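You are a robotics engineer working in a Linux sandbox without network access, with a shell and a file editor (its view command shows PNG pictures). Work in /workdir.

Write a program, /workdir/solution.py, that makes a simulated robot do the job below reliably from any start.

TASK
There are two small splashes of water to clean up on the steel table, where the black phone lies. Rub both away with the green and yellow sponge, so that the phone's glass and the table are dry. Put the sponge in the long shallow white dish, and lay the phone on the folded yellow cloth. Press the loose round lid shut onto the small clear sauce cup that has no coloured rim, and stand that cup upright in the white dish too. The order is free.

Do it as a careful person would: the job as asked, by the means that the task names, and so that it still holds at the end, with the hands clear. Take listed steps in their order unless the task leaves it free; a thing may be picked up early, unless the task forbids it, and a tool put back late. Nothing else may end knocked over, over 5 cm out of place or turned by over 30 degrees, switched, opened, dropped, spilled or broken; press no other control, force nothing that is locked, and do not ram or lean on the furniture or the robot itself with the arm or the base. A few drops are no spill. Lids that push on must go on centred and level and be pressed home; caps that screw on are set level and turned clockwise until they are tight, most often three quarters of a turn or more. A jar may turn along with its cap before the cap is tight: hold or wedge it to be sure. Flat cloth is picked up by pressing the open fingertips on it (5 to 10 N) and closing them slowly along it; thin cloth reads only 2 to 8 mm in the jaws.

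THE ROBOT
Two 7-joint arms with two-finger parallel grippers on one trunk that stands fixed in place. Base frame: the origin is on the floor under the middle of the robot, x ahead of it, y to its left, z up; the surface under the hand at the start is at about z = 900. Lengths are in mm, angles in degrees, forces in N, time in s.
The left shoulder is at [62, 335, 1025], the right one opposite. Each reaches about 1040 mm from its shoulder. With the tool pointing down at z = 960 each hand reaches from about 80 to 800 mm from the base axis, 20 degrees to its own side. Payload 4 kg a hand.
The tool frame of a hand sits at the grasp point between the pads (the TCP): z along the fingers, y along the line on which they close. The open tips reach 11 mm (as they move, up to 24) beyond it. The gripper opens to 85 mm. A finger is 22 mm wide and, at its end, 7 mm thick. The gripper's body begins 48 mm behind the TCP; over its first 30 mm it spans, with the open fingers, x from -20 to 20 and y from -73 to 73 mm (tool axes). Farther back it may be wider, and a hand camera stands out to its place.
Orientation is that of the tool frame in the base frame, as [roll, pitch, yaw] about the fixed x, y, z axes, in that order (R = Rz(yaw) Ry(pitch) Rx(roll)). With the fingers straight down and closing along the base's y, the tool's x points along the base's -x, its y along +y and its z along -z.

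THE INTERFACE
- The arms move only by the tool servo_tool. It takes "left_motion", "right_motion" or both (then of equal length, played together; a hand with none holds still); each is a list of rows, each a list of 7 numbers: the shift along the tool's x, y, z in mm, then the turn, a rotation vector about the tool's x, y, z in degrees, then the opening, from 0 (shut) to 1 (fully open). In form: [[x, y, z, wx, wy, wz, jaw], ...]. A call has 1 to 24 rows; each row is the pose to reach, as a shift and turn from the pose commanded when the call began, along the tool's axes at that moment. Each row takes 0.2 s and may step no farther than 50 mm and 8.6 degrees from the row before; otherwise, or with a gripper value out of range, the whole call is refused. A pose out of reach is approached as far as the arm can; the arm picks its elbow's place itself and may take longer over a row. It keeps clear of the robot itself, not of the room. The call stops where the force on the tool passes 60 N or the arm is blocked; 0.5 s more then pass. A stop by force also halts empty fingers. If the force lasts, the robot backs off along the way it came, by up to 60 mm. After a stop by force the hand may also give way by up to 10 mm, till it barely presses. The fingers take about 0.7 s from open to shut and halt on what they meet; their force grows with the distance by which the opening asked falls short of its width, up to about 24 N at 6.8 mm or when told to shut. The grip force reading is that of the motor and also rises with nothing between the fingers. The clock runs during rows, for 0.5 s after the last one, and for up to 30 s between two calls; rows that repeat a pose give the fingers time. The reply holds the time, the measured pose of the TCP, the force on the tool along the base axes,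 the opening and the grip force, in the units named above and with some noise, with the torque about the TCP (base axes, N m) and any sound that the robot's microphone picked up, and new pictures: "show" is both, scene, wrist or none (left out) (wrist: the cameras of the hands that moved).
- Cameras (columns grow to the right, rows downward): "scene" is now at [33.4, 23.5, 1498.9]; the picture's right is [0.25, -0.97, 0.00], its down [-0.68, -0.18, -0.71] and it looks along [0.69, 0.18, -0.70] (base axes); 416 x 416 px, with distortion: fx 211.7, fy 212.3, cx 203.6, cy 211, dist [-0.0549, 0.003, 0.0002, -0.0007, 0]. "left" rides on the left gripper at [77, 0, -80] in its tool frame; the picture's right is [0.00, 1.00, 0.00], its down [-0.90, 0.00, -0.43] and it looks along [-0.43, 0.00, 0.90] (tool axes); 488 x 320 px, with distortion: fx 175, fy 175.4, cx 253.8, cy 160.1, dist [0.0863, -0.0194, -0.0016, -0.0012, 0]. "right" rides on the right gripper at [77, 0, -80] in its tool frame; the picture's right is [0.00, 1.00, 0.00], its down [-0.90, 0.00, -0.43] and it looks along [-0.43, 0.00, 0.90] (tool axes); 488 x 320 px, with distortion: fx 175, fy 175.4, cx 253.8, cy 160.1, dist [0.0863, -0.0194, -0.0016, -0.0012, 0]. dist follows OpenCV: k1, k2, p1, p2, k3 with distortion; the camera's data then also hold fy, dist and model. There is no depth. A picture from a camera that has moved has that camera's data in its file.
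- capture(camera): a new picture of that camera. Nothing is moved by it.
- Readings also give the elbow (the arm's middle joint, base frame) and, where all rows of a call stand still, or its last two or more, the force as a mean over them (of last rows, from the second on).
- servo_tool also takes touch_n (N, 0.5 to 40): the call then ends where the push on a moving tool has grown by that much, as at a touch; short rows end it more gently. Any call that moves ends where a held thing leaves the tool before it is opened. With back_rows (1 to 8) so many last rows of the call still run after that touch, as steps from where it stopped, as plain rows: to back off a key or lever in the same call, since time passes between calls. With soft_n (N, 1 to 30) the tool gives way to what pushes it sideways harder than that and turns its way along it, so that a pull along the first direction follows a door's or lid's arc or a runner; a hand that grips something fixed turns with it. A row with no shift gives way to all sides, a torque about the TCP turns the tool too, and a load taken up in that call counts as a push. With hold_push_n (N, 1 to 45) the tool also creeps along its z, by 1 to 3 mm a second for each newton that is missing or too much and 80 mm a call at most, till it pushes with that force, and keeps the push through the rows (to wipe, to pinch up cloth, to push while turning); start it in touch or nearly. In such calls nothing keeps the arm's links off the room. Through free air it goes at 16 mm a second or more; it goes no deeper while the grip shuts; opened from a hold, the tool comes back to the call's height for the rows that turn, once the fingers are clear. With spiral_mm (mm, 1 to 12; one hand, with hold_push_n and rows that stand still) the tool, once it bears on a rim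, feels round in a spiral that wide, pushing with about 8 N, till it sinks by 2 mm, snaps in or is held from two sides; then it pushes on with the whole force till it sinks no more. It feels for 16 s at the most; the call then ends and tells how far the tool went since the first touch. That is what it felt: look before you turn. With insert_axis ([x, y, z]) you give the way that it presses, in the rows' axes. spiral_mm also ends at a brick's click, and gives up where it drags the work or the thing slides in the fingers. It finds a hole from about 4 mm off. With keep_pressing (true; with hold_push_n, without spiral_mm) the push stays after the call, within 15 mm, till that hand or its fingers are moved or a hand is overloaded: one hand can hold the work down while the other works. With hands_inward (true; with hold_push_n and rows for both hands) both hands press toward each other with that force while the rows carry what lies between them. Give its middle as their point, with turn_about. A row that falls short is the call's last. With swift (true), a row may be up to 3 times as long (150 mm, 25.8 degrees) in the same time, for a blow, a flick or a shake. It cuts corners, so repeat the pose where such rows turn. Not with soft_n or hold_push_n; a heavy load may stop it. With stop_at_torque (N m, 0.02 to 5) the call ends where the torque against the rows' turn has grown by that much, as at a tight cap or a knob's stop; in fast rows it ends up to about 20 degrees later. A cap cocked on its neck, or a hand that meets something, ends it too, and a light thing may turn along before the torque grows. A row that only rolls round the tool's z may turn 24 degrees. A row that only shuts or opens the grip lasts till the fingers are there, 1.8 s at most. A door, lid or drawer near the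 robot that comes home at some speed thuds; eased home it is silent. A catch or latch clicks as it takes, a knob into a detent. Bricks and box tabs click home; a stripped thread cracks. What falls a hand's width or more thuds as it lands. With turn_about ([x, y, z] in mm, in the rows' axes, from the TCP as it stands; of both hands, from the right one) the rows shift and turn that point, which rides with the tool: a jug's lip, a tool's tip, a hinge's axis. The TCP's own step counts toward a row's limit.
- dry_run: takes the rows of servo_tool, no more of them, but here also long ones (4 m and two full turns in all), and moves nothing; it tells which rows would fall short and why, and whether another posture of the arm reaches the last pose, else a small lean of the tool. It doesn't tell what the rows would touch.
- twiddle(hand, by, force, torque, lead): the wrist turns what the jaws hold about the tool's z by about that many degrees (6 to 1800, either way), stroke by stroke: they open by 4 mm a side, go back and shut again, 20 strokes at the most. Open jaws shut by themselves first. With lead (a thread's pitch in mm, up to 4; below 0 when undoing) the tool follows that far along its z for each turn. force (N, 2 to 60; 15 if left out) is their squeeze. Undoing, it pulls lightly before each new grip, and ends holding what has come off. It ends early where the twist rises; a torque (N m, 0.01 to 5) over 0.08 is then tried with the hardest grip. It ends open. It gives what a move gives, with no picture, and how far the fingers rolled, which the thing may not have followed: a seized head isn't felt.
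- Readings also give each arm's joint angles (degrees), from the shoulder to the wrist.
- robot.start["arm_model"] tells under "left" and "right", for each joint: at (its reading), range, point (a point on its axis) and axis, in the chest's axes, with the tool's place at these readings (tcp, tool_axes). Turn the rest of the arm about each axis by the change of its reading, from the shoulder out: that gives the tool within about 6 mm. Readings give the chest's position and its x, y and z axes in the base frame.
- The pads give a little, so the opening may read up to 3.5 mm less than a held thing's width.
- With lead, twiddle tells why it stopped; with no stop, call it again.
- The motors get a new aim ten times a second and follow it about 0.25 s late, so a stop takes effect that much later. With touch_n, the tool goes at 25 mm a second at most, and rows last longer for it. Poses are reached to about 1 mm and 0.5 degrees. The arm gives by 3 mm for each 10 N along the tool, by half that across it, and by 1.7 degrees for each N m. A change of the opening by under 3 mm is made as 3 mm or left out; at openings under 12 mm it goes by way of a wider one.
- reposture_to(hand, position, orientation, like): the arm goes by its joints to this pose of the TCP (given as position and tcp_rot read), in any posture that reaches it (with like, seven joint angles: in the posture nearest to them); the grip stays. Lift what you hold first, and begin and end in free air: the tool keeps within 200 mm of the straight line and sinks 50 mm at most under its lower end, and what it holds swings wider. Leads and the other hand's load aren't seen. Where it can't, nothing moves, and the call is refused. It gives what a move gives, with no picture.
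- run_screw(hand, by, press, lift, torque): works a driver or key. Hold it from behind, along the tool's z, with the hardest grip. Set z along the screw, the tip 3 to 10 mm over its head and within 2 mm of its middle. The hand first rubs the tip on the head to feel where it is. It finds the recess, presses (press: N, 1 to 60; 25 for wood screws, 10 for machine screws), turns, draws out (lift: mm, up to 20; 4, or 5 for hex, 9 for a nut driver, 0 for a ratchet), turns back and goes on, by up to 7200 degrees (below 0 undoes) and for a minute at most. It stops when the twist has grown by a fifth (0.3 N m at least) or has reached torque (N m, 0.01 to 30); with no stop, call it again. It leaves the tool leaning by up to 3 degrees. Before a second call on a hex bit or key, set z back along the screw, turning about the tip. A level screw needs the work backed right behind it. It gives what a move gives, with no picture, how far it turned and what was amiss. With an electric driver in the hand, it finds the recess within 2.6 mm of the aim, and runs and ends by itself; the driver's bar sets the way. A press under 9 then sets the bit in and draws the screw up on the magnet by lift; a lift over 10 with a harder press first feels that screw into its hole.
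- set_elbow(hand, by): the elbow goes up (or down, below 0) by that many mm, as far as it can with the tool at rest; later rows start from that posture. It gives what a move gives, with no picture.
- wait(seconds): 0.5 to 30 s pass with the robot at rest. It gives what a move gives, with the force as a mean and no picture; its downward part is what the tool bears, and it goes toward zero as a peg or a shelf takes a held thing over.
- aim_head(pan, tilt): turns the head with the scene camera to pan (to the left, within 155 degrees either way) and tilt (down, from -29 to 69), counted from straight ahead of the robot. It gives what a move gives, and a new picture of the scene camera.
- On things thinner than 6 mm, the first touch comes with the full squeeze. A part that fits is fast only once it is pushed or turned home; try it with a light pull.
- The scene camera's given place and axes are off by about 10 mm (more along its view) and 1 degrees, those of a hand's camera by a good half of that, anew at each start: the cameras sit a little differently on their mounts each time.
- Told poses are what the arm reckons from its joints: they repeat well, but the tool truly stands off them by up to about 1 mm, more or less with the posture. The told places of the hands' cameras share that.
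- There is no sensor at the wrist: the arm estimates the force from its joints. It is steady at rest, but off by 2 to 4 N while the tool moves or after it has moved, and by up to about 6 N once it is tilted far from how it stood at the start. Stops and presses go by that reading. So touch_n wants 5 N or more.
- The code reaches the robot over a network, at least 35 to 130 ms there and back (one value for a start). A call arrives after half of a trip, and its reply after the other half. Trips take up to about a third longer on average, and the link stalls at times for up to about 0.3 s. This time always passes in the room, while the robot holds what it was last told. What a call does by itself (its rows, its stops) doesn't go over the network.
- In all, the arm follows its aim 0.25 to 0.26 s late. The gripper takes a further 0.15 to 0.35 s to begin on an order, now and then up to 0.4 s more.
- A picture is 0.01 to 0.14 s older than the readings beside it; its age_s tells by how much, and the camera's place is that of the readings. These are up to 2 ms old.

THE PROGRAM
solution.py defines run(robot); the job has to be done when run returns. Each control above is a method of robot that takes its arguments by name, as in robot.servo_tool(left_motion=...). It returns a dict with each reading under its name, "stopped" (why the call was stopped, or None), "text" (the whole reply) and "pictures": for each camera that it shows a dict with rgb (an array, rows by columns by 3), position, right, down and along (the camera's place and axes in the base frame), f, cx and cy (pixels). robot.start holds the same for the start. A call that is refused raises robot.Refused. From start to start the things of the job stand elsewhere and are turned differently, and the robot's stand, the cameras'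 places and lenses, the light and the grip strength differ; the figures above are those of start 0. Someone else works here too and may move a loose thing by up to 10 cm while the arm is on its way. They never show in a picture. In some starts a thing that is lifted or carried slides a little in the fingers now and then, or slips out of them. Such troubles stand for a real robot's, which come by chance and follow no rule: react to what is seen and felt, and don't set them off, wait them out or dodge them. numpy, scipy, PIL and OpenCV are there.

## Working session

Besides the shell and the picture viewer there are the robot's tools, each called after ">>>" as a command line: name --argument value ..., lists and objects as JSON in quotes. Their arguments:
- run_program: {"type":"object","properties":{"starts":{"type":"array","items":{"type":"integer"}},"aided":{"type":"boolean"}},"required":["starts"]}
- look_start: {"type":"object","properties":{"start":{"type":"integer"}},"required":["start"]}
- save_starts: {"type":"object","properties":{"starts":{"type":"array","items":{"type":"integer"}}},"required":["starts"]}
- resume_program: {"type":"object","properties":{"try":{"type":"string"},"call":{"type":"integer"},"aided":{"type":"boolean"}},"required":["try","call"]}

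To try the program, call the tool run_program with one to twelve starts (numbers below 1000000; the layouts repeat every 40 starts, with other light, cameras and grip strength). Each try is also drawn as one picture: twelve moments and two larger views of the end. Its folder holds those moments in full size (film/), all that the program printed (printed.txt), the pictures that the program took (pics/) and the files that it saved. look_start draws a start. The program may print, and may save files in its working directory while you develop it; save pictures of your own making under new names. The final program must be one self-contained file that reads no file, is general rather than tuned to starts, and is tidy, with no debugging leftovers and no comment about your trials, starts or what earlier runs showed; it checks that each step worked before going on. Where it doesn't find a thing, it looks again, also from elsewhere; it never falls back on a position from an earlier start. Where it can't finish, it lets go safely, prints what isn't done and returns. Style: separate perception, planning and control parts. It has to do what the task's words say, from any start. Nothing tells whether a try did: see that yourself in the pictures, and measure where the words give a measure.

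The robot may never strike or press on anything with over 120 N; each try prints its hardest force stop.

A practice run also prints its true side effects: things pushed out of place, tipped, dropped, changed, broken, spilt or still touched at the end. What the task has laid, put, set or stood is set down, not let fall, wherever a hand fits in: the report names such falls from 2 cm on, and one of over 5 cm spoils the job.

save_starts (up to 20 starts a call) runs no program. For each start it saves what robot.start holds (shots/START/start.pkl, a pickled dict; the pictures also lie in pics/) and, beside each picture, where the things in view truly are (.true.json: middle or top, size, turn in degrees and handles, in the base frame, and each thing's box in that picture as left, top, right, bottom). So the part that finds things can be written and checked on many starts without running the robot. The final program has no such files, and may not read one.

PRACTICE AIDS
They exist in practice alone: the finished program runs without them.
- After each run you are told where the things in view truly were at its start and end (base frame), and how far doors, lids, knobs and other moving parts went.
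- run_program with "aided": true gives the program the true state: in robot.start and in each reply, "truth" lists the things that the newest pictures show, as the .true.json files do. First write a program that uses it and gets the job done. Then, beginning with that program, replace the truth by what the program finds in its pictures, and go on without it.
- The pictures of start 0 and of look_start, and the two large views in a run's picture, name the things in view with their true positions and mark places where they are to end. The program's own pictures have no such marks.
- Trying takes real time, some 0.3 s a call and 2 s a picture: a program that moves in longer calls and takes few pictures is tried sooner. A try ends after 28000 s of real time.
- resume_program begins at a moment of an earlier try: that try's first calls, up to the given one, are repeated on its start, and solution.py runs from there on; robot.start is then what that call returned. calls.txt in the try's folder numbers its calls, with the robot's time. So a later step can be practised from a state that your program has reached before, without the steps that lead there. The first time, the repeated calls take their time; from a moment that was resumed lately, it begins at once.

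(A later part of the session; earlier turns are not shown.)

>>> run_program --starts '[1059,29,30,31,33,34]' --aided true

```text
start 1059: the program ran to its end; ended at 408 s after 212 calls; force stops 0; side effects: none; picture: runs/034_start1059/film.png
truly, at the start (base frame, mm): sponge middle [416.0, -29.0, 916.0]; ladle rest top [420.0, 186.0, 904.0], turned 173.0 degrees; sauce cup middle [557.0, -55.0, 920.0], turned -3.0 degrees; ladle rest middle [420.0, 186.0, 912.0], turned 173.0 degrees; mobile phone middle [700.0, -244.0, 904.0], turned -64.0 degrees; folded cleaning cloth middle [655.0, 104.0, 910.0], turned 100.0 degrees; lid side flap middle [540.0, -382.0, 933.0], turned to 15.7 degrees (shut 104.0, open 0.0)
truly, at the end (base frame, mm): sponge middle [408.0, 129.0, 920.0]; ladle rest top [420.0, 186.0, 904.0], turned 173.0 degrees; sauce cup middle [430.0, 250.0, 924.0], turned 32.0 degrees; ladle rest middle [420.0, 186.0, 912.0], turned 173.0 degrees; mobile phone middle [637.0, -120.0, 904.0], turned -60.0 degrees; folded cleaning cloth middle [655.0, 104.0, 910.0], turned 100.0 degrees; box lid middle [429.0, -668.0, 961.0], turned to 98.4 degrees (shut 98.0, open 0.0); fried-chicken box middle [458.0, -656.0, 959.0], turned -67.0 degrees; box lid middle [515.0, -494.0, 916.0], turned to 7.8 degrees (shut 98.0, open 0.0); fried-chicken box middle [599.0, -515.0, 987.0], turned 80.0 degrees; lid side flap middle [540.0, -382.0, 933.0], turned to 15.7 degrees (shut 104.0, open 0.0); box lid middle [538.0, -542.0, 916.0], turned to 9.8 degrees (shut 98.0, open 0.0); lid side flap middle [500.0, -609.0, 908.0], turned to 1.3 degrees (shut 104.0, open 0.0); sauce cup lid middle [430.0, 250.0, 942.0], turned -52.0 degrees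; lid side flap middle [475.0, -639.0, 903.0], turned to 3.6 degrees (shut 104.0, open 0.0); fried-chicken box middle [604.0, -600.0, 982.0], turned 54.0 degrees
truly, parts that move: lid side flap turns from 104 (shut) to 0 (open) degrees: 15.7 at the start, 15.7 to 15.7 on the way, 15.7 at the end; corner tab turns from 89 (shut) to 0 (open) degrees: 0 at the start, 0 to 0 on the way, 0 at the end; corner tab turns from 88 (shut) to 0 (open) degrees: 0 at the start, 0 to 0 on the way, 0 at the end; front wall panel turns from 83 (shut) to 0 (open) degrees: 0 at the start, 0 to 0 on the way, 0 at the end; front wall panel turns from 82 (shut) to 0 (open) degrees: 0 at the start, 0 to 0 on the way, 0 at the end; lid side flap turns from 104 (shut) to 0 (open) degrees: 15.7 at the start, 15.7 to 15.7 on the way, 15.7 at the end; box lid turns from 98 (shut) to 0 (open) degrees: 7.8 at the start, 7.8 to 7.8 on the way, 7.8 at the end; box lid turns from 98 (shut) to 0 (open) degrees: 98.4 at the start, 98.4 to 98.4 on the way, 98.4 at the end
Trouble: the right arm did not arrive (out of reach).
Not done: the phone is not on the cloth.
Not done: the result is not checked.

start 29: the program ran to its end; ended at 364 s after 195 calls; force stops 0; side effects: none; picture: runs/034_start29/film.png
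truly, at the start (base frame, mm): sponge middle [435.0, 3.0, 916.0]; ladle rest top [437.0, 221.0, 904.0], turned 1.0 degrees; sauce cup middle [643.0, -65.0, 920.0], turned 148.0 degrees; ladle rest middle [437.0, 221.0, 912.0], turned 1.0 degrees; mobile phone middle [750.0, -194.0, 904.0], turned -64.0 degrees; folded cleaning cloth middle [699.0, 155.0, 910.0], turned -135.0 degrees; lid side flap middle [590.0, -332.0, 933.0], turned to 15.7 degrees (shut 104.0, open 0.0); box lid middle [565.0, -444.0, 916.0], turned to 7.8 degrees (shut 98.0, open 0.0); fried-chicken box middle [649.0, -465.0, 987.0], turned 80.0 degrees; sauce cup lid middle [780.0, -20.0, 905.0], turned -90.0 degrees; rice meal box middle [735.0, 395.0, 929.0], turned -88.0 degrees; lid side flap middle [824.0, 275.0, 1016.0], turned to -0.0 degrees (shut 101.0, open 0.0); box lid middle [588.0, -492.0, 916.0], turned to 9.8 degrees (shut 98.0, open 0.0)
truly, at the end (base frame, mm): sponge middle [432.0, 163.0, 920.0]; ladle rest top [437.0, 221.0, 904.0], turned 1.0 degrees; sauce cup middle [437.0, 287.0, 924.0], turned 163.0 degrees; ladle rest middle [437.0, 221.0, 912.0], turned 1.0 degrees; mobile phone middle [700.0, 151.0, 925.0], turned -48.0 degrees; folded cleaning cloth middle [699.0, 155.0, 910.0], turned -135.0 degrees; box lid middle [479.0, -618.0, 961.0], turned to 98.4 degrees (shut 98.0, open 0.0); fried-chicken box middle [508.0, -606.0, 959.0], turned -67.0 degrees; sauce cup lid middle [437.0, 287.0, 942.0], turned -74.0 degrees; box lid middle [565.0, -444.0, 916.0], turned to 7.8 degrees (shut 98.0, open 0.0); lid side flap middle [550.0, -559.0, 908.0], turned to 1.3 degrees (shut 104.0, open 0.0); box lid middle [588.0, -492.0, 916.0], turned to 9.8 degrees (shut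 98.0, open 0.0); fried-chicken box middle [649.0, -465.0, 987.0], turned 80.0 degrees; fried-chicken box middle [654.0, -550.0, 982.0], turned 54.0 degrees; lid side flap middle [590.0, -332.0, 933.0], turned to 15.7 degrees (shut 104.0, open 0.0)
truly, parts that move: lid side flap turns from 104 (shut) to 0 (open) degrees: 15.7 at the start, 15.7 to 15.7 on the way, 15.7 at the end; box lid turns from 98 (shut) to 0 (open) degrees: 7.8 at the start, 7.8 to 7.8 on the way, 7.8 at the end; lid side flap turns from 101 (shut) to 0 (open) degrees: -0 at the start, -0 to -0 on the way, -0 at the end; box lid turns from 98 (shut) to 0 (open) degrees: 9.8 at the start, 9.8 to 9.8 on the way, 9.8 at the end; lid side flap turns from 104 (shut) to 0 (open) degrees: 15.7 at the start, 1.3 to 15.7 on the way, 15.7 at the end; corner tab turns from 89 (shut) to 0 (open) degrees: 0 at the start, 0 to 0 on the way, 0 at the end; box lid turns from 98 (shut) to 0 (open) degrees: 98.4 at the start, 98.4 to 98.4 on the way, 98.4 at the end; lid side flap turns from 104 (shut) to 0 (open) degrees: 1.3 at the start, 1.3 to 1.3 on the way, 1.3 at the end

start 30: the program ran to its end; ended at 370 s after 199 calls; force stops 0; side effects: none; picture: runs/034_start30/film.png
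truly, at the start (base frame, mm): sponge middle [556.0, 205.0, 916.0]; ladle rest top [522.0, 408.0, 904.0], turned 168.0 degrees; sauce cup middle [593.0, 31.0, 920.0], turned 128.0 degrees; ladle rest middle [522.0, 408.0, 912.0], turned 168.0 degrees; mobile phone middle [732.0, -147.0, 904.0], turned -1.0 degrees; folded cleaning cloth middle [730.0, 205.0, 910.0], turned -90.0 degrees; lid side flap middle [590.0, -282.0, 933.0], turned to 15.7 degrees (shut 104.0, open 0.0)
truly, at the end (base frame, mm): sponge middle [506.0, 352.0, 920.0]; ladle rest top [522.0, 408.0, 904.0], turned 168.0 degrees; sauce cup middle [534.0, 464.0, 924.0], turned 177.0 degrees; ladle rest middle [522.0, 408.0, 912.0], turned 168.0 degrees; mobile phone middle [736.0, 202.0, 925.0], turned -50.0 degrees; folded cleaning cloth middle [730.0, 205.0, 910.0], turned -90.0 degrees; box lid middle [479.0, -568.0, 961.0], turned to 98.4 degrees (shut 98.0, open 0.0); fried-chicken box middle [508.0, -556.0, 959.0], turned -67.0 degrees; sauce cup lid middle [534.0, 464.0, 942.0], turned -41.0 degrees; lid side flap middle [550.0, -509.0, 908.0], turned to 1.3 degrees (shut 104.0, open 0.0); box lid middle [565.0, -394.0, 916.0], turned to 7.8 degrees (shut 98.0, open 0.0); box lid middle [588.0, -442.0, 916.0], turned to 9.8 degrees (shut 98.0, open 0.0); fried-chicken box middle [654.0, -500.0, 982.0], turned 54.0 degrees; fried-chicken box middle [649.0, -415.0, 987.0], turned 80.0 degrees; lid side flap middle [590.0, -282.0, 933.0], turned to 15.7 degrees (shut 104.0, open 0.0)
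truly, parts that move: lid side flap turns from 104 (shut) to 0 (open) degrees: 15.7 at the start, 15.7 to 15.7 on the way, 15.7 at the end; box lid turns from 98 (shut) to 0 (open) degrees: 98.4 at the start, 98.4 to 98.4 on the way, 98.4 at the end; box lid turns from 98 (shut) to 0 (open) degrees: 7.8 at the start, 7.8 to 7.8 on the way, 7.8 at the end; lid side flap turns from 104 (shut) to 0 (open) degrees: 3.6 at the start, 3.6 to 3.6 on the way, 3.6 at the end; lid side flap turns from 104 (shut) to 0 (open) degrees: 1.3 at the start, 1.3 to 1.3 on the way, 1.3 at the end; box lid turns from 98 (shut) to 0 (open) degrees: 9.8 at the start, 9.8 to 9.8 on the way, 9.8 at the end; lid side flap turns from 104 (shut) to 0 (open) degrees: 15.7 at the start, 15.7 to 15.7 on the way, 15.7 at the end; lid side flap turns from 101 (shut) to 0 (open) degrees: -0 at the start, -0 to -0 on the way, -0 at the end

start 31: the program ran to its end; ended at 356 s after 197 calls; force stops 0; side effects: none; picture: runs/034_start31/film.png
truly, at the start (base frame, mm): sponge middle [410.0, -24.0, 916.0]; ladle rest top [450.0, 200.0, 904.0], turned 0.0 degrees; sauce cup middle [621.0, -58.0, 920.0], turned -120.0 degrees; ladle rest middle [450.0, 200.0, 912.0], turned 0.0 degrees; mobile phone middle [700.0, -194.0, 904.0], turned -64.0 degrees; folded cleaning cloth middle [680.0, 155.0, 910.0], turned -90.0 degrees; lid side flap middle [540.0, -332.0, 933.0], turned to 15.7 degrees (shut 104.0, open 0.0); box lid middle [515.0, -444.0, 916.0], turned to 7.8 degrees (shut 98.0, open 0.0)
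truly, at the end (base frame, mm): sponge middle [451.0, 157.0, 920.0]; ladle rest top [450.0, 200.0, 904.0], turned 0.0 degrees; sauce cup middle [450.0, 259.0, 924.0], turned -105.0 degrees; ladle rest middle [450.0, 200.0, 912.0], turned 0.0 degrees; mobile phone middle [688.0, 152.0, 925.0], turned -49.0 degrees; folded cleaning cloth middle [680.0, 155.0, 910.0], turned -90.0 degrees; box lid middle [429.0, -618.0, 961.0], turned to 98.4 degrees (shut 98.0, open 0.0); fried-chicken box middle [458.0, -606.0, 959.0], turned -67.0 degrees; box lid middle [515.0, -444.0, 916.0], turned to 7.8 degrees (shut 98.0, open 0.0); fried-chicken box middle [599.0, -465.0, 987.0], turned 80.0 degrees; lid side flap middle [500.0, -559.0, 908.0], turned to 1.3 degrees (shut 104.0, open 0.0); lid side flap middle [475.0, -589.0, 903.0], turned to 3.6 degrees (shut 104.0, open 0.0); fried-chicken box middle [604.0, -550.0, 982.0], turned 54.0 degrees; sauce cup lid middle [450.0, 259.0, 942.0], turned -75.0 degrees; lid side flap middle [540.0, -332.0, 933.0], turned to 15.7 degrees (shut 104.0, open 0.0); box lid middle [660.0, -487.0, 935.0], turned to 1.5 degrees (shut 98.0, open 0.0)
truly, parts that move: lid side flap turns from 104 (shut) to 0 (open) degrees: 15.7 at the start, 15.7 to 15.7 on the way, 15.7 at the end; box lid turns from 98 (shut) to 0 (open) degrees: 7.8 at the start, 1.5 to 7.8 on the way, 7.8 at the end; corner tab turns from 89 (shut) to 0 (open) degrees: 0 at the start, 0 to 0 on the way, 0 at the end; corner tab turns from 88 (shut) to 0 (open) degrees: 0 at the start, 0 to 0 on the way, 0 at the end; box lid turns from 98 (shut) to 0 (open) degrees: 7.8 at the start, 7.8 to 7.8 on the way, 7.8 at the end; lid side flap turns from 104 (shut) to 0 (open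) degrees: 15.7 at the start, 15.7 to 15.7 on the way, 15.7 at the end; box lid turns from 98 (shut) to 0 (open) degrees: 9.8 at the start, 9.8 to 9.8 on the way, 9.8 at the end; lid side flap turns from 104 (shut) to 0 (open) degrees: 1.3 at the start, 1.3 to 1.3 on the way, 1.3 at the end

start 33: the program ran to its end; ended at 366 s after 201 calls; force stops 0; side effects: none; picture: runs/034_start33/film.png
truly, at the start (base frame, mm): sponge middle [540.0, -10.0, 916.0]; ladle rest top [524.0, 221.0, 904.0], turned -12.0 degrees; sauce cup middle [655.0, -61.0, 920.0], turned 70.0 degrees; ladle rest middle [524.0, 221.0, 912.0], turned -12.0 degrees; mobile phone middle [800.0, -194.0, 904.0], turned -64.0 degrees; folded cleaning cloth middle [755.0, 142.0, 910.0], turned 111.0 degrees; lid side flap middle [640.0, -332.0, 933.0], turned to 15.7 degrees (shut 104.0, open 0.0)
truly, at the end (base frame, mm): sponge middle [507.0, 167.0, 920.0]; ladle rest top [524.0, 221.0, 904.0], turned -12.0 degrees; sauce cup middle [535.0, 277.0, 924.0], turned 81.0 degrees; ladle rest middle [524.0, 221.0, 912.0], turned -12.0 degrees; mobile phone middle [750.0, 144.0, 925.0], turned -50.0 degrees; folded cleaning cloth middle [755.0, 142.0, 910.0], turned 111.0 degrees; lid side flap middle [515.0, -526.0, 965.0], turned to 99.4 degrees (shut 104.0, open 0.0); box lid middle [529.0, -618.0, 961.0], turned to 98.4 degrees (shut 98.0, open 0.0); fried-chicken box middle [558.0, -606.0, 959.0], turned -67.0 degrees; sauce cup lid middle [535.0, 277.0, 942.0], turned -57.0 degrees; box lid middle [616.0, -444.0, 916.0], turned to 7.8 degrees (shut 98.0, open 0.0); lid side flap middle [600.0, -559.0, 908.0], turned to 1.3 degrees (shut 104.0, open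 0.0); box lid middle [639.0, -491.0, 916.0], turned to 9.8 degrees (shut 98.0, open 0.0); fried-chicken box middle [699.0, -465.0, 987.0], turned 80.0 degrees; lid side flap middle [640.0, -332.0, 933.0], turned to 15.7 degrees (shut 104.0, open 0.0); fried-chicken box middle [704.0, -550.0, 982.0], turned 54.0 degrees
truly, parts that move: lid side flap turns from 104 (shut) to 0 (open) degrees: 15.7 at the start, 1.3 to 15.7 on the way, 1.3 at the end; box lid turns from 98 (shut) to 0 (open) degrees: 98.4 at the start, 98.4 to 98.4 on the way, 98.4 at the end; box lid turns from 98 (shut) to 0 (open) degrees: 7.8 at the start, 7.8 to 7.8 on the way, 7.8 at the end; lid side flap turns from 104 (shut) to 0 (open) degrees: 15.7 at the start, 15.7 to 15.7 on the way, 15.7 at the end; lid side flap turns from 104 (shut) to 0 (open) degrees: 1.3 at the start, 1.3 to 1.3 on the way, 1.3 at the end; box lid turns from 98 (shut) to 0 (open) degrees: 9.8 at the start, 9.8 to 9.8 on the way, 9.8 at the end; corner tab turns from 89 (shut) to 0 (open) degrees: 0 at the start, 0 to 0 on the way, 0 at the end; corner tab turns from 88 (shut) to 0 (open) degrees: 0 at the start, 0 to 0 on the way, 0 at the end

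start 34: the program ran to its end; ended at 384 s after 202 calls; force stops 0; side effects: none; picture: runs/034_start34/film.png
truly, at the start (base frame, mm): sponge middle [454.0, 150.0, 916.0]; ladle rest top [489.0, 427.0, 904.0], turned 66.0 degrees; sauce cup middle [669.0, -13.0, 920.0], turned 175.0 degrees; ladle rest middle [489.0, 427.0, 912.0], turned 66.0 degrees; mobile phone middle [750.0, -144.0, 904.0], turned -64.0 degrees; folded cleaning cloth middle [755.0, 206.0, 910.0], turned -172.0 degrees; lid side flap middle [590.0, -282.0, 933.0], turned to 15.7 degrees (shut 104.0, open 0.0); box lid middle [565.0, -394.0, 916.0], turned to 7.8 degrees (shut 98.0, open 0.0)
truly, at the end (base frame, mm): sponge middle [523.0, 406.0, 920.0]; ladle rest top [489.0, 427.0, 904.0], turned 66.0 degrees; sauce cup middle [432.0, 452.0, 924.0], turned -134.0 degrees; ladle rest middle [489.0, 427.0, 912.0], turned 66.0 degrees; mobile phone middle [752.0, 197.0, 925.0], turned -56.0 degrees; folded cleaning cloth middle [755.0, 206.0, 910.0], turned -172.0 degrees; sauce cup lid middle [432.0, 452.0, 942.0], turned -55.0 degrees; box lid middle [479.0, -568.0, 961.0], turned to 98.4 degrees (shut 98.0, open 0.0); fried-chicken box middle [508.0, -556.0, 959.0], turned -67.0 degrees; lid side flap middle [550.0, -509.0, 908.0], turned to 1.3 degrees (shut 104.0, open 0.0); box lid middle [565.0, -394.0, 916.0], turned to 7.8 degrees (shut 98.0, open 0.0); box lid middle [588.0, -442.0, 916.0], turned to 9.8 degrees (shut 98.0, open 0.0); fried-chicken box middle [654.0, -500.0, 982.0], turned 54.0 degrees; fried-chicken box middle [649.0, -415.0, 987.0], turned 80.0 degrees; lid side flap middle [590.0, -282.0, 933.0], turned to 15.7 degrees (shut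 104.0, open 0.0)
truly, parts that move: lid side flap turns from 104 (shut) to 0 (open) degrees: 15.7 at the start, 0.2 to 15.7 on the way, 1.3 at the end; box lid turns from 98 (shut) to 0 (open) degrees: 7.8 at the start, 1.5 to 98.4 on the way, 7.8 at the end; box lid turns from 98 (shut) to 0 (open) degrees: 98.4 at the start, 98.4 to 98.4 on the way, 98.4 at the end; box lid turns from 98 (shut) to 0 (open) degrees: 7.8 at the start, 7.8 to 7.8 on the way, 7.8 at the end; lid side flap turns from 104 (shut) to 0 (open) degrees: 1.3 at the start, 1.3 to 1.3 on the way, 1.3 at the end; lid side flap turns from 104 (shut) to 0 (open) degrees: 3.6 at the start, 3.6 to 3.6 on the way, 3.6 at the end; box lid turns from 98 (shut) to 0 (open) degrees: 9.8 at the start, 9.8 to 9.8 on the way, 9.8 at the end; lid side flap turns from 104 (shut) to 0 (open) degrees: 15.7 at the start, 15.7 to 15.7 on the way, 15.7 at the end
```

```bash
cd /workdir; grep right runs/034_start1059/joints.txt | cut -c1-175 | sed 's/servo right//; s/  */ /g' | head -110
```

```text
3 [ 340.1 -423.7 1200.3] [-179.7 0. 34.4] J [ 1.9 -2.2 19.7 80.3 0.6 102. 52.3] E [ 45.9 -335.9 1444.9] 
4 [ 339.8 -486.2 1200.3] [180. -0.1 0.1] J [ -4.7 1.1 25.6 77.2 -0.5 101.7 30.3] E [ 69.8 -336.9 1445. ] 
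16 [ 415.1 -163.1 1123.3] [179.5 -25.7 -9.8] J [ 18.8 -1.8 -20.7 99.6 20.7 66.5 -55.2] E [ 47.2 -341. 1445.1] take_stock
18 [ 608.7 -175.5 1124.1] [-179.7 -25.3 -24.9] J [ 17.5 23.4 -13.7 68.7 26.6 74.2 -58.3] E [ 219.9 -285. 1412. ] take_stock
20 [ 668.9 -47.7 1124.8] [179.6 -25.2 30.1] J [ 10.6 35.4 -30. 52. 19.1 70.9 -4.2] E [ 297.8 -292.1 1370.1] take_stock
22 [ 551.5 -14.1 1124.8] [179.8 -25.7 75.2] J [ -3.1 32.1 -49. 64.2 8.6 72.2 37.3] E [ 279.2 -348.9 1384. ] take_stock
24 [ 387.4 -13.7 1125. ] [-179.7 -25.7 24.7] J [ 13.7 4.7 -40.6 93.9 17.2 60.5 -34.5] E [ 91. -329.1 1444. ] take_stock
26 [685. -89.3 969.8] [-180. -25.2 21.8] J [ 6.3 38.6 -26.5 75.2 24.3 45.5 -15.6] E [ 318.9 -307.1 1355. ] take_stock/inspect
28 [514.8 -78.9 964.9] [180. -25.4 29.1] J [ 5.5 21. -30.6 106.3 22.8 31.6 -20. ] E [ 208. -321.9 1419. ] take_stock/inspect
30 [ 414.5 -220.8 971.9] [-179.9 -25.5 18.1] J [-14.2 -0.6 -29.7 128.7 -3.3 26.4 5.1] E [ 50.9 -334. 1446.2] take_stock/confirm_splash
32 [ 396.8 -157. 1000.5] [179.9 -25.8 -0.4] J [ -7. 1.9 -48. 120.7 28. 41.5 -59.7] E [ 68. -339. 1445.1] take_stock/confirm_splash
34 [ 436.4 -282.9 999.4] [-179.9 -25.3 36.1] J [ 4.7 0.3 11.6 121.6 -25.9 42.1 60. ] E [ 63.9 -334.9 1446. ] take_stock/confirm_splash
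36 [703.4 -76.4 981.9] [-180. -26.4 15.2] J [29.3 37.7 11.8 71.1 -6.1 45.6 -3.1] E [ 288.1 -208.9 1357. ] shut_cup/pick/line_up
38 [714.1 -74.8 957.7] [-179.9 -25.8 15.1] J [28.4 40.5 11.3 70. -6.6 44.4 -2.7] E [ 304. -204. 1344.] shut_cup/pick/line_up
40 [729. -71.2 924.2] [-179.9 -25.8 14.6] J [28. 44.4 11.1 69. -7. 41.6 -3. ] E [ 323. -196. 1325.1] shut_cup/pick
41 [732.6 -70.7 917.7] [-180. -26.3 15.2] J [27.7 45. 10.7 69.3 -7.1 40.2 -2.3] E [ 327.1 -195.9 1321.9] shut_cup/pick
43 [732.3 -69.7 918.2] [-179.9 -26.3 15.2] J [27.8 45. 10.7 69.2 -7.1 40.3 -2.4] E [ 325.8 -195.8 1322. ] shut_cup/pick
44 [733. -70.2 951.8] [179.8 -25.9 15.3] J [27.8 43.5 11.1 65.4 -6.5 45.9 -2.8] E [ 318.9 -198.9 1329.2] shut_cup/pick
46 [732.9 -69.8 966.7] [179.8 -25.9 15.3] J [27.9 42.8 11.2 64. -6.4 48.1 -2.9] E [ 315.9 -200.8 1333.1] shut_cup/fit_lid/bring/carry
47 [ 588. -198.5 966.8] [180. -26. 30.1] J [ 5.1 21.4 -4.7 101.9 -13.5 33. 30.7] E [ 213. -322.1 1416.8] shut_cup/fit_lid/bring/carry
49 [ 548.7 -197.4 965.6] [-179.8 -26.1 15.1] J [ 20. 15.9 6.4 110.3 -4.9 27.9 4.7] E [ 171. -294.8 1428.8] shut_cup/fit_lid/bring/carry
51 [ 596.7 -121.5 966.4] [179.7 -26. 14.8] J [31.2 24.3 11.3 97.4 -2.2 33. -5.6] E [ 212. -245.1 1408.1] shut_cup/fit_lid/bring/carry
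53 [ 595.6 -121.4 966.5] [-179.7 -26.1 15. ] J [30.2 24. 10.4 97.9 -3. 32.5 -4.4] E [ 211.8 -248.2 1409.1] shut_cup/fit_lid/bring/carry
54 [ 595.1 -121.1 960.2] [179.8 -26.1 14.8] J [31.2 24.5 11.1 98.4 -2.3 31.6 -5.7] E [ 213. -244. 1406.9] shut_cup/fit_lid/lower
55 [ 595.9 -122.3 956.4] [-179.8 -25.9 15. ] J [30. 24.9 10.2 98.5 -3. 31.3 -4.4] E [ 217. -245.8 1405.9] shut_cup/fit_lid/lower
56 [ 596. -121.4 953.1] [-179.7 -25.9 15. ] J [29.9 25.1 10.1 98.8 -3.1 30.6 -4.3] E [ 219. -245. 1405.] shut_cup/fit_lid
57 [ 596.1 -121.5 952.7] [-179.7 -26.2 15. ] J [29.9 25.1 10.1 99.1 -3.1 30.2 -4.4] E [ 218. -245.1 1405.1] shut_cup/fit_lid
58 [ 596. -121.3 952.3] [-179.7 -26.1 15. ] J [29.9 25.2 10. 99. -3.2 30.2 -4.3] E [ 219. -245. 1405.] shut_cup/fit_lid
59 [ 597.3 -121.7 952.5] [-179.7 -26.3 15. ] J [29.8 25.2 9.9 99. -3.1 29.9 -4.4] E [ 219. -245. 1405.] shut_cup/fit_lid
60 [ 596.9 -121.5 952.3] [-179.7 -26.3 15. ] J [29.8 25.2 9.9 99.1 -3.1 29.9 -4.4] E [ 219. -245. 1405.] shut_cup/fit_lid
61 [ 596.8 -120.9 952.1] [-179.7 -26.5 15. ] J [29.9 25.1 10. 99.3 -3. 29.6 -4.5] E [ 219. -245. 1405.] shut_cup/fit_lid
62 [ 597.2 -120.8 951. ] [-179.6 -26.6 15. ] J [29.7 25.2 9.8 99.4 -3.1 29.2 -4.4] E [ 219. -245. 1405.] shut_cup/fit_lid
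63 [ 595.6 -121.2 951.4] [-179.7 -26.1 15. ] J [29.9 25.2 9.9 99.1 -3. 30.1 -4.5] E [ 219. -245. 1405.] shut_cup/fit_lid
64 [ 595.5 -121.2 950. ] [-179.6 -25.6 14.9] J [29.6 25.4 9.7 98.7 -3.2 30.7 -4.3] E [ 220.9 -245.2 1404. ] shut_cup/fit_lid
65 [ 565.6 -129.1 1013.1] [179.8 -26. 15.2] J [32.5 17.3 11.5 98.4 -0.1 38.8 -7.1] E [ 169.9 -266.9 1426. ] shut_cup/fit_lid
66 [ 340.8 -485.8 1201.4] [180. 0.1 -0.1] J [ 2. 1.2 32.5 76.9 -0.6 102.1 30.3] E [ 72.2 -335.9 1445.1] stow_cup/pick/line_up
89 [ 433.1 -67.1 1200.9] [-179.8 -19.1 128.7] J [ 25.4 24. 5.3 50.5 -21.7 110.6 101.5] E [ 217. -261. 1409.] wipe_up/pick/line_up
90 [ 438.5 -49.2 1000.6] [179.8 -19.9 134.8] J [ 26.2 28.3 3.1 81.1 -20.5 78.8 116.8] E [ 241.2 -247.1 1394.9] wipe_up/pick/line_up
92 [428.5 -40.3 977.1] [-179.8 -20.2 134.1] J [ 27.1 29. 2.4 84.5 -20.9 74.7 116.3] E [ 244. -242.1 1392.9] wipe_up/pick/line_up
94 [420.1 -32.2 941.7] [179.8 -19.9 134.2] J [ 27.9 30.3 1.5 89.3 -21.4 67.9 117.1] E [ 249.8 -235.2 1387.9] wipe_up/pick
95 [417.9 -31. 934.9] [-179.9 -20.2 134.6] J [ 27.8 31. 1.1 89.6 -21.5 67.4 117.5] E [ 254.2 -232.9 1385. ] wipe_up/pick
96 [418.8 -31. 937.1] [180. -20.2 134.6] J [ 27.8 30.8 1.2 89.4 -21.5 67.6 117.5] E [ 253. -234. 1386.] wipe_up/pick
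97 [418.1 -30.2 967. ] [-179.8 -19.8 134.5] J [ 28.1 28.9 1.1 86.5 -20.4 72.1 115. ] E [ 242. -239. 1393.] wipe_up/pick
99 [ 606.6 -100.9 969.7] [179.7 -20.3 15.1] J [ 48.9 32. 39.1 87.5 -24.9 48. 11. ] E [ 214.1 -164. 1379. ] wipe_up/rub_phone/bring/carry
101 [ 691.4 -247.2 968.9] [-179.6 -19.8 14.9] J [ 24.7 37.1 34.3 76.9 -31.5 54.9 30.2] E [ 296. -228.1 1357.8] wipe_up/rub_phone/bring/carry
103 [ 692.7 -246.6 970.4] [179.9 -20.1 15.1] J [ 25.1 37. 34.4 77. -31.2 54.4 29.9] E [ 295. -227.1 1359. ] wipe_up/rub_phone/bring/carry
104 [ 692.2 -248.3 952.8] [179.9 -20.1 15. ] J [ 24.7 37.8 33.5 78.8 -32. 51.9 31. ] E [ 300. -227.1 1355.1] wipe_up/rub_phone/rub/lower
105 [ 692.5 -247.5 947.9] [179.9 -20.1 15. ] J [ 24.5 38.1 33.2 79.3 -32.2 51.1 31.2] E [ 301. -226.9 1354. ] wipe_up/rub_phone/rub/lower
106 [ 691.7 -247.9 950.8] [179.9 -20. 15. ] J [ 24.6 37.8 33.3 79.1 -31.9 51.5 31. ] E [ 300. -226.9 1355.1] wipe_up/rub_phone/rub
107 [ 692.1 -248. 950.8] [-180. -19.7 15. ] J [ 24.1 37.9 32.6 78.6 -31.3 51.9 30.5] E [ 300.9 -229. 1355.1] wipe_up/rub_phone/rub
108 [ 692. -247.5 950.9] [-180. -19.7 15. ] J [ 24.5 38. 33.3 78.6 -31.8 52.1 30.8] E [ 301. -227.1 1353.8] wipe_up/rub_phone/rub
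109 [ 692.1 -248. 970. ] [180. -20.1 15. ] J [ 24.7 36.8 33.8 77.2 -30.8 54.1 29.8] E [ 294. -229.1 1360.1] wipe_up/rub_phone/rub
111 [ 626.2 -135.2 969.8] [179.9 -20.2 15. ] J [ 42.8 32.3 37.3 86.2 -26.1 48.8 15.8] E [ 232.2 -179.9 1377.9] wipe_up/rub_phone/bring/carry
113 [ 691.8 -247.2 969. ] [-179.6 -20.1 14.8] J [ 24.8 36.9 34.2 77.3 -31.6 54.2 30.2] E [ 294.9 -229. 1359. ] wipe_up/rub_phone/bring/carry
115 [ 691.6 -247.2 968.8] [179.9 -19.5 15. ] J [ 25.1 37.3 34.5 76.7 -31. 55. 29.6] E [ 296. -225.9 1356.9] wipe_up/rub_phone/bring/carry
116 [ 691.3 -248.1 953.5] [179.8 -20.1 15. ] J [ 24.9 37.6 33.7 79. -31.8 51.8 30.8] E [ 298. -227. 1356.1] wipe_up/rub_phone/rub/lower
117 [ 691.8 -247.8 946.7] [-179.7 -20.3 14.8] J [ 24.2 37.9 32.8 79.8 -32.5 50.6 31.5] E [ 300.9 -228.9 1354.9] wipe_up/rub_phone/rub/lower
118 [ 690.7 -247.7 949. ] [-179.7 -20.2 14.8] J [ 24.3 37.7 32.9 79.7 -32.3 51. 31.3] E [ 299.2 -229. 1355.9] wipe_up/rub_phone/rub
119 [ 691.1 -247.2 949.4] [-179.7 -20.3 14.8] J [ 24. 37.6 32.2 79.6 -31.8 50.8 31. ] E [ 299.9 -230. 1356. ] wipe_up/rub_phone/rub
120 [ 691.4 -247. 949.4] [-179.7 -20.3 14.8] J [ 24.5 37.8 33.1 79.5 -32.5 51.1 31.4] E [ 299.8 -227.9 1355. ] wipe_up/rub_phone/rub
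121 [ 691.6 -247.8 969.9] [179.8 -20.2 15. ] J [ 25. 36.7 34. 77.5 -30.8 53.8 29.7] E [ 292.9 -228. 1359.8] wipe_up/rub_phone/rub
123 [ 457.8 -209.3 970.8] [-179.7 -19.6 45. ] J [ 29.1 9.5 24.7 115.7 -24.7 43.1 56.2] E [ 125.9 -300. 1438.9] wipe_up/rub_table/carry
124 [ 458.7 -209.4 944.1] [180. -20. 45.] J [ 27.4 12. 23.2 118.8 -28.9 38. 60.9] E [ 142.1 -293.9 1436. ] wipe_up/rub_table/rub/lower
125 [ 458.3 -209.3 937.6] [-180. -20.1 45. ] J [ 26.8 12.6 22.7 119.5 -30.1 36.9 62.2] E [ 145.8 -292.9 1434.9] wipe_up/rub_table/rub/lower
126 [ 458.3 -209.3 937.8] [-180. -20.1 45. ] J [ 26.8 12.5 22.7 119.5 -30.1 36.9 62.1] E [ 145.8 -292.9 1434.9] wipe_up/rub_table/rub
127 [ 459.2 -209.7 938. ] [179.8 -20.2 45. ] J [ 25.7 12.4 21.4 119.6 -29.6 36.4 61.7] E [ 145.9 -295.1 1434.9] wipe_up/rub_table/rub
128 [ 458.8 -209.3 937.9] [179.8 -20.2 45. ] J [ 26.8 12.4 22.5 119.7 -30.1 36.5 62.1] E [ 146.1 -293.1 1435. ] wipe_up/rub_table/rub
129 [ 458.1 -209.5 968.7] [-179.8 -19.9 44.9] J [ 28.3 9.5 23.8 116.1 -25. 42.2 56.3] E [ 126.2 -301.1 1439.2] wipe_up/rub_table/rub
131 [ 457.8 -209.3 969.5] [179.9 -20.2 45. ] J [ 28.4 9.2 23.7 116.5 -25. 41.7 56.3] E [ 124. -302.1 1440.1] wipe_up/rub_table/carry
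132 [ 458.6 -209.1 944.6] [179.9 -20.3 44.9] J [ 26.7 11.7 22.3 119. -28.8 37.5 60.6] E [ 140.9 -296.1 1435.9] wipe_up/rub_table/rub/lower
133 [ 458.1 -209.6 937.8] [-179.8 -19.9 44.8] J [ 28.8 12.8 25.1 119.4 -30.9 37.4 62.8] E [ 147.1 -288.9 1435. ] wipe_up/rub_table/rub/lower
134 [ 458.1 -209.6 937.8] [-179.8 -19.9 44.8] J [ 28.8 12.8 25.1 119.4 -30.9 37.5 62.8] E [ 147.1 -288.9 1435. ] wipe_up/rub_table/rub
135 [ 459. -209.7 938. ] [-180. -20. 45.1] J [ 30.4 12.9 27.1 119.4 -31.6 37.6 63.8] E [ 145.9 -286. 1434.1] wipe_up/rub_table/rub
136 [ 459.4 -209.7 937.9] [-180. -20. 45.1] J [ 31.2 13. 28.2 119.4 -32.1 37.8 64.4] E [ 147.1 -284.9 1434.1] wipe_up/rub_table/rub
137 [ 458.5 -209.2 968.7] [-179.8 -19.9 45.2] J [ 33. 9.9 29.4 116.2 -26.6 42.9 58.3] E [ 126.1 -293.9 1439. ] wipe_up/rub_table/rub
139 [ 458.2 -209.3 969.3] [-179.8 -19.9 45.2] J [ 33. 9.8 29.4 116.1 -26.5 43. 58.1] E [ 126.1 -293.9 1439. ] wipe_up/rub_table/carry
140 [ 458.2 -209. 944.7] [179.5 -19.9 44.9] J [ 32. 11.9 28. 119.1 -29.5 38. 61. ] E [ 139.1 -288.2 1435.9] wipe_up/rub_table/rub/lower
141 [ 458.6 -209. 937.7] [-179.8 -20. 44.6] J [ 32.7 13. 29.8 119.6 -32.6 37.9 64.3] E [ 146. -282.1 1433.9] wipe_up/rub_table/rub/lower
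142 [ 458.1 -209.3 938.1] [-179.8 -20. 44.6] J [ 32.7 12.9 29.8 119.7 -32.5 37.9 64.3] E [ 144.9 -283. 1433.9] wipe_up/rub_table/rub
143 [ 458.9 -209.3 938. ] [-179.9 -20.1 44.6] J [ 32.9 13. 30.1 119.7 -32.8 37.9 64.6] E [ 146. -282.2 1433.9] wipe_up/rub_table/rub
144 [ 458.7 -209.3 938. ] [-179.9 -20.1 44.6] J [ 32.7 13. 29.9 119.7 -32.7 37.8 64.5] E [ 146. -282.2 1433.9] wipe_up/rub_table/rub
145 [ 457.8 -209.1 968.5] [-179.8 -20. 44.7] J [ 34.7 9.8 31.2 116.5 -27. 42.7 58.2] E [ 125. -292.1 1439. ] wipe_up/rub_table/rub
147 [ 457.9 -209.6 975.2] [-179.8 -20. 44.6] J [ 35. 9.2 31.4 115.6 -25.8 43.9 56.9] E [ 121.1 -294.9 1440. ] wipe_up/bring/carry
148 [407.3 136. 973.7] [179.7 -20.3 -6.8] J [ 86.5 39.3 43.4 75.8 -9.3 63.1 -56.2] E [ 83.9 -61.1 1347. ] wipe_up/bring/carry
150 [405.1 130. 976.2] [179.9 -20.2 -6.7] J [ 86.9 38.2 43.5 77.2 -8.9 62.5 -56. ] E [ 80.9 -67. 1353. ] wipe_up/bring/carry
152 [405. 129.3 975.7] [-179.8 -19.6 -6.9] J [ 86.4 38. 43.2 77.4 -9.4 62.3 -55.6] E [ 83.1 -69. 1354. ] wipe_up/bring/carry
153 [405. 129.1 948.4] [179.8 -20.2 -6.7] J [ 86.8 39.7 42.7 80.1 -9.5 58.4 -56.3] E [ 82. -59.1 1346.1] wipe_up/set_down/lower
154 [405.3 129.8 942.9] [179.8 -20.2 -6.7] J [ 86.7 40.1 42.4 80.5 -9.6 57.7 -56.4] E [ 83.2 -57. 1344.1] wipe_up/set_down/lower
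155 [404.9 129.8 942.3] [-179.7 -20.1 -6.9] J [ 86.6 39.8 42.3 81. -9.8 57.1 -56.3] E [ 82.9 -57.9 1344.8] wipe_up/set_down
156 [ 381.2 132.4 1008.4] [179.7 -20.2 -6.7] J [ 89.7 35.6 43.8 75.2 -6.7 67.4 -58.6] E [ 69. -80.8 1364.1] wipe_up/set_down
158 [ 415.8 -218.6 971.1] [-179.7 -25.3 18. ] J [ 96.4 -9.6 73.6 130.7 22. 28.1 -20.3] E [ 77. -392.1 1441.1] stow_phone/check_dry
160 [ 399.3 -153.4 1000.1] [-179.9 -25.9 -0.5] J [ 88.3 -1. 47.8 122.7 26.8 40.9 -58.7] E [ 67.1 -333. 1446. ] stow_phone/check_dry
162 [ 439.3 -280.8 1000.3] [-179.8 -25. 36.9] J [100. -34.7 74.9 121.9 37.2 47.1 -4.6] E [ 110.9 -558.8 1373.8] stow_phone/check_dry
164 [ 652.9 -252.2 1003.7] [180. -25.6 7.7] J [147.9 -36.2 118.2 90.1 47.3 51.5 -33.7] E [ 275.2 -447. 1368. ] stow_phone/check_dry
166 [ 643.9 -186.5 1030.2] [179.8 -25.7 -10.3] J [167. -33. 128.1 83.2 48.8 61.5 -59.1] E [ 283.1 -365. 1379.9] stow_phone/check_dry
168 [ 663.7 -316.8 1028.9] [-179.5 -25.5 26.5] J [134.2 -43.5 106.4 82.3 41.1 59. -0.1] E [ 269. -524.9 1333.9] stow_phone/check_dry
170 [ 674.5 -257.2 981.7] [180. -26.1 25.9] J [143. -44.7 112.5 86.9 46.8 51. -10.7] E [ 302.2 -494. 1327.9] stow_phone/pick/line_up
172 [ 685.5 -253.1 960. ] [179.6 -25.8 25.7] J [145.5 -46.7 115. 86.4 49. 49.4 -12.4] E [ 316.9 -489.1 1318.1] stow_phone/pick/line_up
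174 [ 699.4 -244.6 924.7] [-179.9 -25.9 25.5] J [148.5 -49.7 118.9 86.2 51.1 45.7 -13.8] E [ 339. -482.9 1301.1] stow_phone/pick
175 [ 702.5 -243.8 919.8] [-179.9 -26. 26. ] J [148.8 -50.5 119.1 85.8 51.6 45.3 -13.4] E [ 342.2 -483. 1297.1] stow_phone/pick
177 [ 702.6 -243.8 920. ] [-180. -26.3 26. ] J [148.7 -50.4 119.2 86.1 51.8 44.9 -13.6] E [ 342. -484.1 1297. ] stow_phone/pick
178 [ 702.3 -244.2 952.7] [-180. -26.2 26. ] J [148. -48.7 116.4 83.4 49.4 49.4 -11.6] E [ 333. -482.9 1307.1] stow_phone/pick
180 [625. 35.9 955.3] [-180. -25.6 36.9] J [175.5 -63.6 93.4 78.6 79.3 71.8 -39.2] E [ 433.8 -347.1 1217.9] stow_phone/bring/carry
181 [ 639.7 -120.9 952.4] [-179.6 -26.1 29.8] J [154.5 -62.6 89. 91.6 78.5 69.2 -39.4] E [ 399.1 -479.1 1223.7] take_stock/let_go/set_aside/carry
182 [ 639.8 -119.3 928.7] [179.8 -25.9 30.5] J [154.9 -64.1 91.1 93.3 80.8 67.4 -40.7] E [ 405. -478.1 1214.9] take_stock/let_go/set_aside/set_down/lower
183 [ 639.5 -118.9 920.3] [-180. -26.4 30.3] J [154.7 -64.6 91.7 94.5 82. 66.1 -41.9] E [ 406.2 -480.8 1211. ] take_stock/let_go/set_aside/set_down/lower
184 [ 639.6 -119. 920.3] [-180. -26.3 30.3] J [154.7 -64.6 91.7 94.5 82. 66.1 -41.8] E [ 406.2 -480.8 1211. ] take_stock/let_go/set_aside/set_down
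185 [ 613. -135.3 983. ] [-180. -26.4 30.3] J [150.5 -58.6 85.7 95.1 74.8 70.1 -39.5] E [ 374.9 -494.9 1249. ] take_stock/let_go/set_aside/set_down
187 [ 341.4 -482.8 1201.7] [179.9 0.2 -0.2] J [ 84.4 -27.8 70. 77.6 27.9 110.4 -6.5] E [ 51. -521. 1399.9] take_stock
199 [ 381.6 -176.4 1124.5] [179.9 -25.4 -10. ] J [ 72. -8.6 24.7 104.7 26.3 70.6 -63.3] E [ 47. -389. 1441.] take_stock
```

```bash
cd /workdir; cat > dev/jr.py <<'E'
import sys,glob,re,numpy as np
np.set_printoptions(suppress=True,linewidth=200,precision=0)
for f in sorted(glob.glob('runs/'+sys.argv[1]+'/joints.txt')):
    for h in ('left','right'):
        J=[];E=[]
        for l in open(f):
            if l.split()[2]!=h: continue
            a=re.findall(r'\[([^\]]*)\]',l)
            J.append([float(x) for x in a[2].split()]);E.append([float(x) for x in a[3].split()])
        J=np.array(J);E=np.array(E)
        print(f.split('/')[1],h[0],J.min(0),J.max(0),'elbow',E.min(0),E.max(0))
E
python3 dev/jr.py '034*'
```

```text
034_start1059 l [ -95.  -21. -145.   64.  -14.   20.  -60.] [ 26.  44.  28. 133.  34. 110.  54.] elbow [ -70.  209. 1327.] [ 327.  524. 1446.]
034_start1059 r [-14. -65. -49.  50. -33.  26. -63.] [176.  45. 128. 131.  82. 111. 118.] elbow [  46. -559. 1211.] [ 434.  -57. 1446.]
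034_start29 l [-114.  -30. -137.   63.  -35.   20.  -53.] [ 15.  49.   4. 131.  47. 104.  64.] elbow [ -64.  157. 1304.] [ 367.  445. 1446.]
034_start29 r [-56.  -2. -76.  49. -36.  28. -70.] [ 77.  57.  48. 120.  48. 102.  82.] elbow [  42. -472. 1259.] [ 407.  -79. 1446.]
034_start30 l [-146.  -17. -107.   43.  -13.    4.  -93.] [ 30.  56.  29. 131.  68. 103.  54.] elbow [ -64.  191. 1265.] [ 394.  433. 1445.]
034_start30 r [-23.  -2. -40.  34. -19.  28. -56.] [ 48.  64.  32. 117.  25. 102.  84.] elbow [  46. -416. 1215.] [ 428. -112. 1446.]
034_start31 l [-35. -19. -41.  53. -16.  18. -48.] [ 25.  52.  25. 130.  26. 102.  53.] elbow [ -71.  221. 1283.] [ 379.  372. 1445.]
034_start31 r [-23.  -2. -46.  52. -42.  19. -59.] [ 67.  52.  58. 126.  28. 108. 111.] elbow [  44. -344. 1279.] [ 328.  -88. 1445.]
034_start33 l [-51. -21. -48.  59. -22.  23. -50.] [ 14.  49.  18. 116.  29. 102.  55.] elbow [ -73.  248. 1302.] [ 368.  386. 1445.]
034_start33 r [-34.  -2. -44.  42. -26.  13. -73.] [ 79.  57.  38. 116.  26. 102.  77.] elbow [  45. -404. 1256.] [ 395.  -23. 1446.]
034_start34 l [  -7.  -20.  -70.   46.  -24.   18. -127.] [ 64.  59.  87. 131.  54. 102.  66.] elbow [ -39.  170. 1244.] [ 396.  432. 1446.]
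034_start34 r [-20.  -3. -41.  43. -20.  12. -56.] [ 50.  59.  30. 117.  24. 102.  54.] elbow [  43. -360. 1244.] [ 351. -111. 1446.]
```

```bash
cd /workdir; for s in 29 30; do grep left runs/034_start$s/joints.txt | grep -v "rub\|lower\|fit_lid$" | sed 's/servo left//; s/  */ /g; s/\.[0-9]//g; s/\. / /g; s/\.\]/]/g' | cut -c1-150 | head -42; echo; done
```

```text
1 [ 359 411 1199] [-179 0 -48] J [-19 0 -4 77 0 101 63] E [ 59 335 1446 ] 
2 [ 340 485 1199] [179 0 -0] J [-25 1 3 76 -0 102 29] E [ 70 341 1445 ] 
5 [ 395 373 1125] [-180 -25 10] J [-21 -15 -11 109 -3 59 1] E [ -44 294 1431] take_stock
7 [ 570 312 1124] [179 -25 30] J [ -9 14 -28 82 26 68 -53] E [ 160 353 1432] take_stock
9 [ 657 134 1124 ] [-179 -25 -25] J [ -6 31 -44 63 25 67 -7] E [ 274 360 1386] take_stock
11 [ 531 94 1124] [-180 -26 -75] J [-24 32 -68 73 14 71 37] E [ 257 429 1384] take_stock
13 [ 366 180 1126 ] [-179 -25 -20] J [-56 -29 -45 108 -34 72 35] E [ -63 157 1388] take_stock
15 [ 338 486 1198] [179 -0 0] J [-65 3 -37 76 1 101 27] E [ 62 351 1445 ] take_stock
65 [617 -47 997] [-179 -26 -30] J [ 11 42 -47 72 44 55 -32] E [ 337 281 1338 ] stow_cup/pick/line_up
67 [628 -55 977] [180 -26 -30] J [ 12 44 -45 70 45 53 -32] E [ 348 271 1325] stow_cup/pick/line_up
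69 [642 -62 942] [-179 -25 -30] J [ 14 48 -43 70 47 50 -33] E [ 364 260 1306] stow_cup/pick
70 [644 -65 936] [-179 -25 -30] J [ 14 49 -43 69 47 50 -33] E [ 367 256 1303] stow_cup/pick
72 [644 -65 937] [-179 -25 -30] J [ 14 49 -43 69 47 50 -33] E [ 365 257 1304] stow_cup/pick
73 [644 -64 971] [-179 -25 -30] J [ 14 47 -44 66 45 54 -30] E [ 357 260 1313] stow_cup/pick
75 [439 280 969] [179 -26 -14] J [-69 9 -78 126 13 25 -3] E [ 72 390 1441] stow_cup/bring/carry
77 [439 287 972] [179 -26 -13] J [-73 9 -81 126 12 26 -1] E [ 68 393 1441 ] stow_cup/bring/carry
79 [438 287 971 ] [179 -26 -13] J [-72 9 -80 127 12 26 -1] E [ 68 391 1441 ] stow_cup/bring/carry
82 [438 286 940] [-179 -26 -14] J [-54 11 -64 130 21 19 -11 ] E [ 95 397 1438] stow_cup/set_down
83 [ 409 294 1003] [179 -26 -13] J [-107 14 -116 126 16 34 -5] E [ 17 417 1434] stow_cup/set_down
85 [ 339 484 1200] [179 -0 -0] J [-94 16 -90 74 17 104 9] E [ 38 445 1429] wipe_up/pick/line_up
191 [ 388 236 1043] [-179 -25 -17 ] J [-114 14 -137 121 17 44 -14] E [ 2 416 1432] check/inspect
195 [ 340 486 1199] [179 0 0] J [-93 15 -87 74 16 104 10] E [ 41 436 1431] 

1 [ 337 427 1199] [179 -0 -34] J [ 4 -2 23 80 0 101 53 ] E [ 43 336 1445 ] 
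2 [ 339 485 1200] [179 0 -0] J [ -1 1 28 77 -0 102 30] E [ 72 337 1444] 
5 [ 396 374 1124] [-179 -25 9] J [ 6 -15 8 110 6 59 -9] E [ -48 348 1430] take_stock
7 [ 569 312 1123] [179 -25 30] J [ 11 12 -1 83 18 65 -47] E [ 150 317 1436 ] take_stock
9 [ 658 134 1123] [-179 -25 -25] J [ 6 27 -16 63 6 65 3] E [ 248 312 1401 ] take_stock
11 [ 530 93 1125] [-179 -25 -75] J [ -9 22 -35 74 -7 71 53] E [ 211 361 1416] take_stock
13 [ 366 182 1125] [-179 -25 -19] J [-18 -17 -31 108 -13 61 9] E [ -64 295 1425] take_stock
15 [ 341 486 1199] [179 0 -0] J [-31 2 -2 76 -0 102 29] E [ 71 342 1445] take_stock
27 [732 49 968] [-179 -25 -23] J [ 13 45 -20 60 19 51 -9] E [ 352 265 1319] take_stock/inspect
29 [549 55 965] [-180 -25 -29] J [ 13 24 -21 99 17 33 -14] E [ 229 295 1409 ] take_stock/inspect
31 [ 339 485 1200] [179 -0 0 ] J [-27 1 2 76 -0 101 29] E [ 67 340 1444] take_stock/confirm_splash
39 [754 46 977] [-179 -25 -29] J [ 13 48 -16 52 11 54 2] E [ 365 261 1307] shut_cup/pick/line_up
41 [762 40 957 ] [-179 -25 -30] J [ 14 50 -16 51 11 53 3] E [ 375 255 1293 ] shut_cup/pick/line_up
43 [777 31 924] [179 -26 -30] J [ 14 54 -16 49 11 51 3] E [ 391 248 1271] shut_cup/pick
44 [781 31 918] [179 -26 -29] J [ 14 55 -16 49 11 50 3 ] E [ 393 247 1267] shut_cup/pick
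46 [780 31 918] [179 -26 -29] J [ 14 55 -16 49 11 50 3 ] E [ 393 247 1267] shut_cup/pick
47 [780 31 952] [-179 -26 -29] J [ 15 53 -16 46 11 54 3] E [ 386 246 1276] shut_cup/pick
49 [780 31 966] [179 -25 -29] J [ 15 53 -16 43 11 58 3] E [ 387 243 1274] shut_cup/fit_lid/bring/carry
50 [592 119 967 ] [-180 -26 -29] J [ 4 25 -21 96 9 33 1] E [ 240 323 1404] shut_cup/fit_lid/bring/carry
52 [592 28 965] [-179 -26 -30] J [ 18 29 -15 90 14 35 -10] E [ 257 268 1392 ] shut_cup/fit_lid/bring/carry
54 [592 29 966] [179 -25 -30] J [ 18 29 -16 89 13 36 -9] E [ 258 270 1390] shut_cup/fit_lid/bring/carry
68 [566 45 998] [179 -26 -29] J [ 17 23 -17 92 11 38 -9 ] E [ 222 286 1411] stow_cup/pick/line_up
70 [576 40 977] [-179 -25 -30] J [ 17 26 -16 92 12 36 -9] E [ 239 278 1402] stow_cup/pick/line_up
72 [589 32 943] [-179 -25 -29] J [ 19 30 -14 92 14 32 -11] E [ 262 263 1388] stow_cup/pick
73 [592 30 936] [179 -26 -29] J [ 19 31 -14 92 14 30 -11] E [ 267 262 1385 ] stow_cup/pick
75 [593 31 936] [179 -26 -29] J [ 19 31 -14 92 14 30 -11] E [ 267 262 1385 ] stow_cup/pick
76 [593 31 971] [-179 -26 -29] J [ 19 29 -15 89 13 37 -10] E [ 252 268 1393 ] stow_cup/pick
78 [593 30 978] [179 -25 -29] J [ 18 28 -15 88 12 38 -10 ] E [ 252 270 1393] stow_cup/bring/carry
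79 [537 465 977] [179 -26 17] J [-15 13 0 110 1 29 -3] E [ 156 361 1432] stow_cup/bring/carry
81 [533 463 971] [179 -26 17] J [-15 13 0 112 1 27 -3] E [ 156 361 1432] stow_cup/bring/carry
83 [533 463 971] [-179 -25 17] J [-14 14 0 111 2 28 -4] E [ 157 360 1433 ] stow_cup/bring/carry
86 [533 463 940] [179 -26 17] J [-14 16 0 115 2 22 -4] E [ 176 365 1427] stow_cup/set_down
87 [ 503 453 1003] [-179 -26 17] J [-13 7 1 113 2 33 -4] E [ 112 348 1442 ] stow_cup/set_down
89 [508 199 992] [179 -35 6] J [ 16 9 -14 119 49 30 -75] E [ 125 317 1440 ] wipe_up/pick/line_up
91 [521 200 970] [-179 -36 6] J [ 18 12 -11 120 56 27 -82] E [ 150 307 1434] wipe_up/pick/line_up
93 [542 204 941] [179 -36 6] J [ 19 17 -7 120 66 22 -90] E [ 182 291 1426] wipe_up/pick
94 [547 204 934] [179 -36 6] J [ 20 19 -6 120 67 22 -92] E [ 190 288 1423] wipe_up/pick
95 [547 203 937] [-179 -36 6] J [ 20 18 -6 120 67 23 -92] E [ 189 287 1422] wipe_up/pick
96 [547 203 972] [-180 -35 6] J [ 15 15 -12 116 53 27 -77] E [ 167 306 1431] wipe_up/pick
146 [503 -94 976] [179 -36 -44] J [ 20 28 -32 99 39 23 -32] E [ 248 266 1396] wipe_up/bring/carry
147 [496 346 976] [-179 -35 27] J [ 18 7 5 125 52 29 -84 ] E [ 114 316 1442 ] wipe_up/bring/carry
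149 [498 354 975] [179 -36 -11] J [-67 13 -62 127 -7 12 29] E [ 86 418 1435] wipe_up/bring/carry
```

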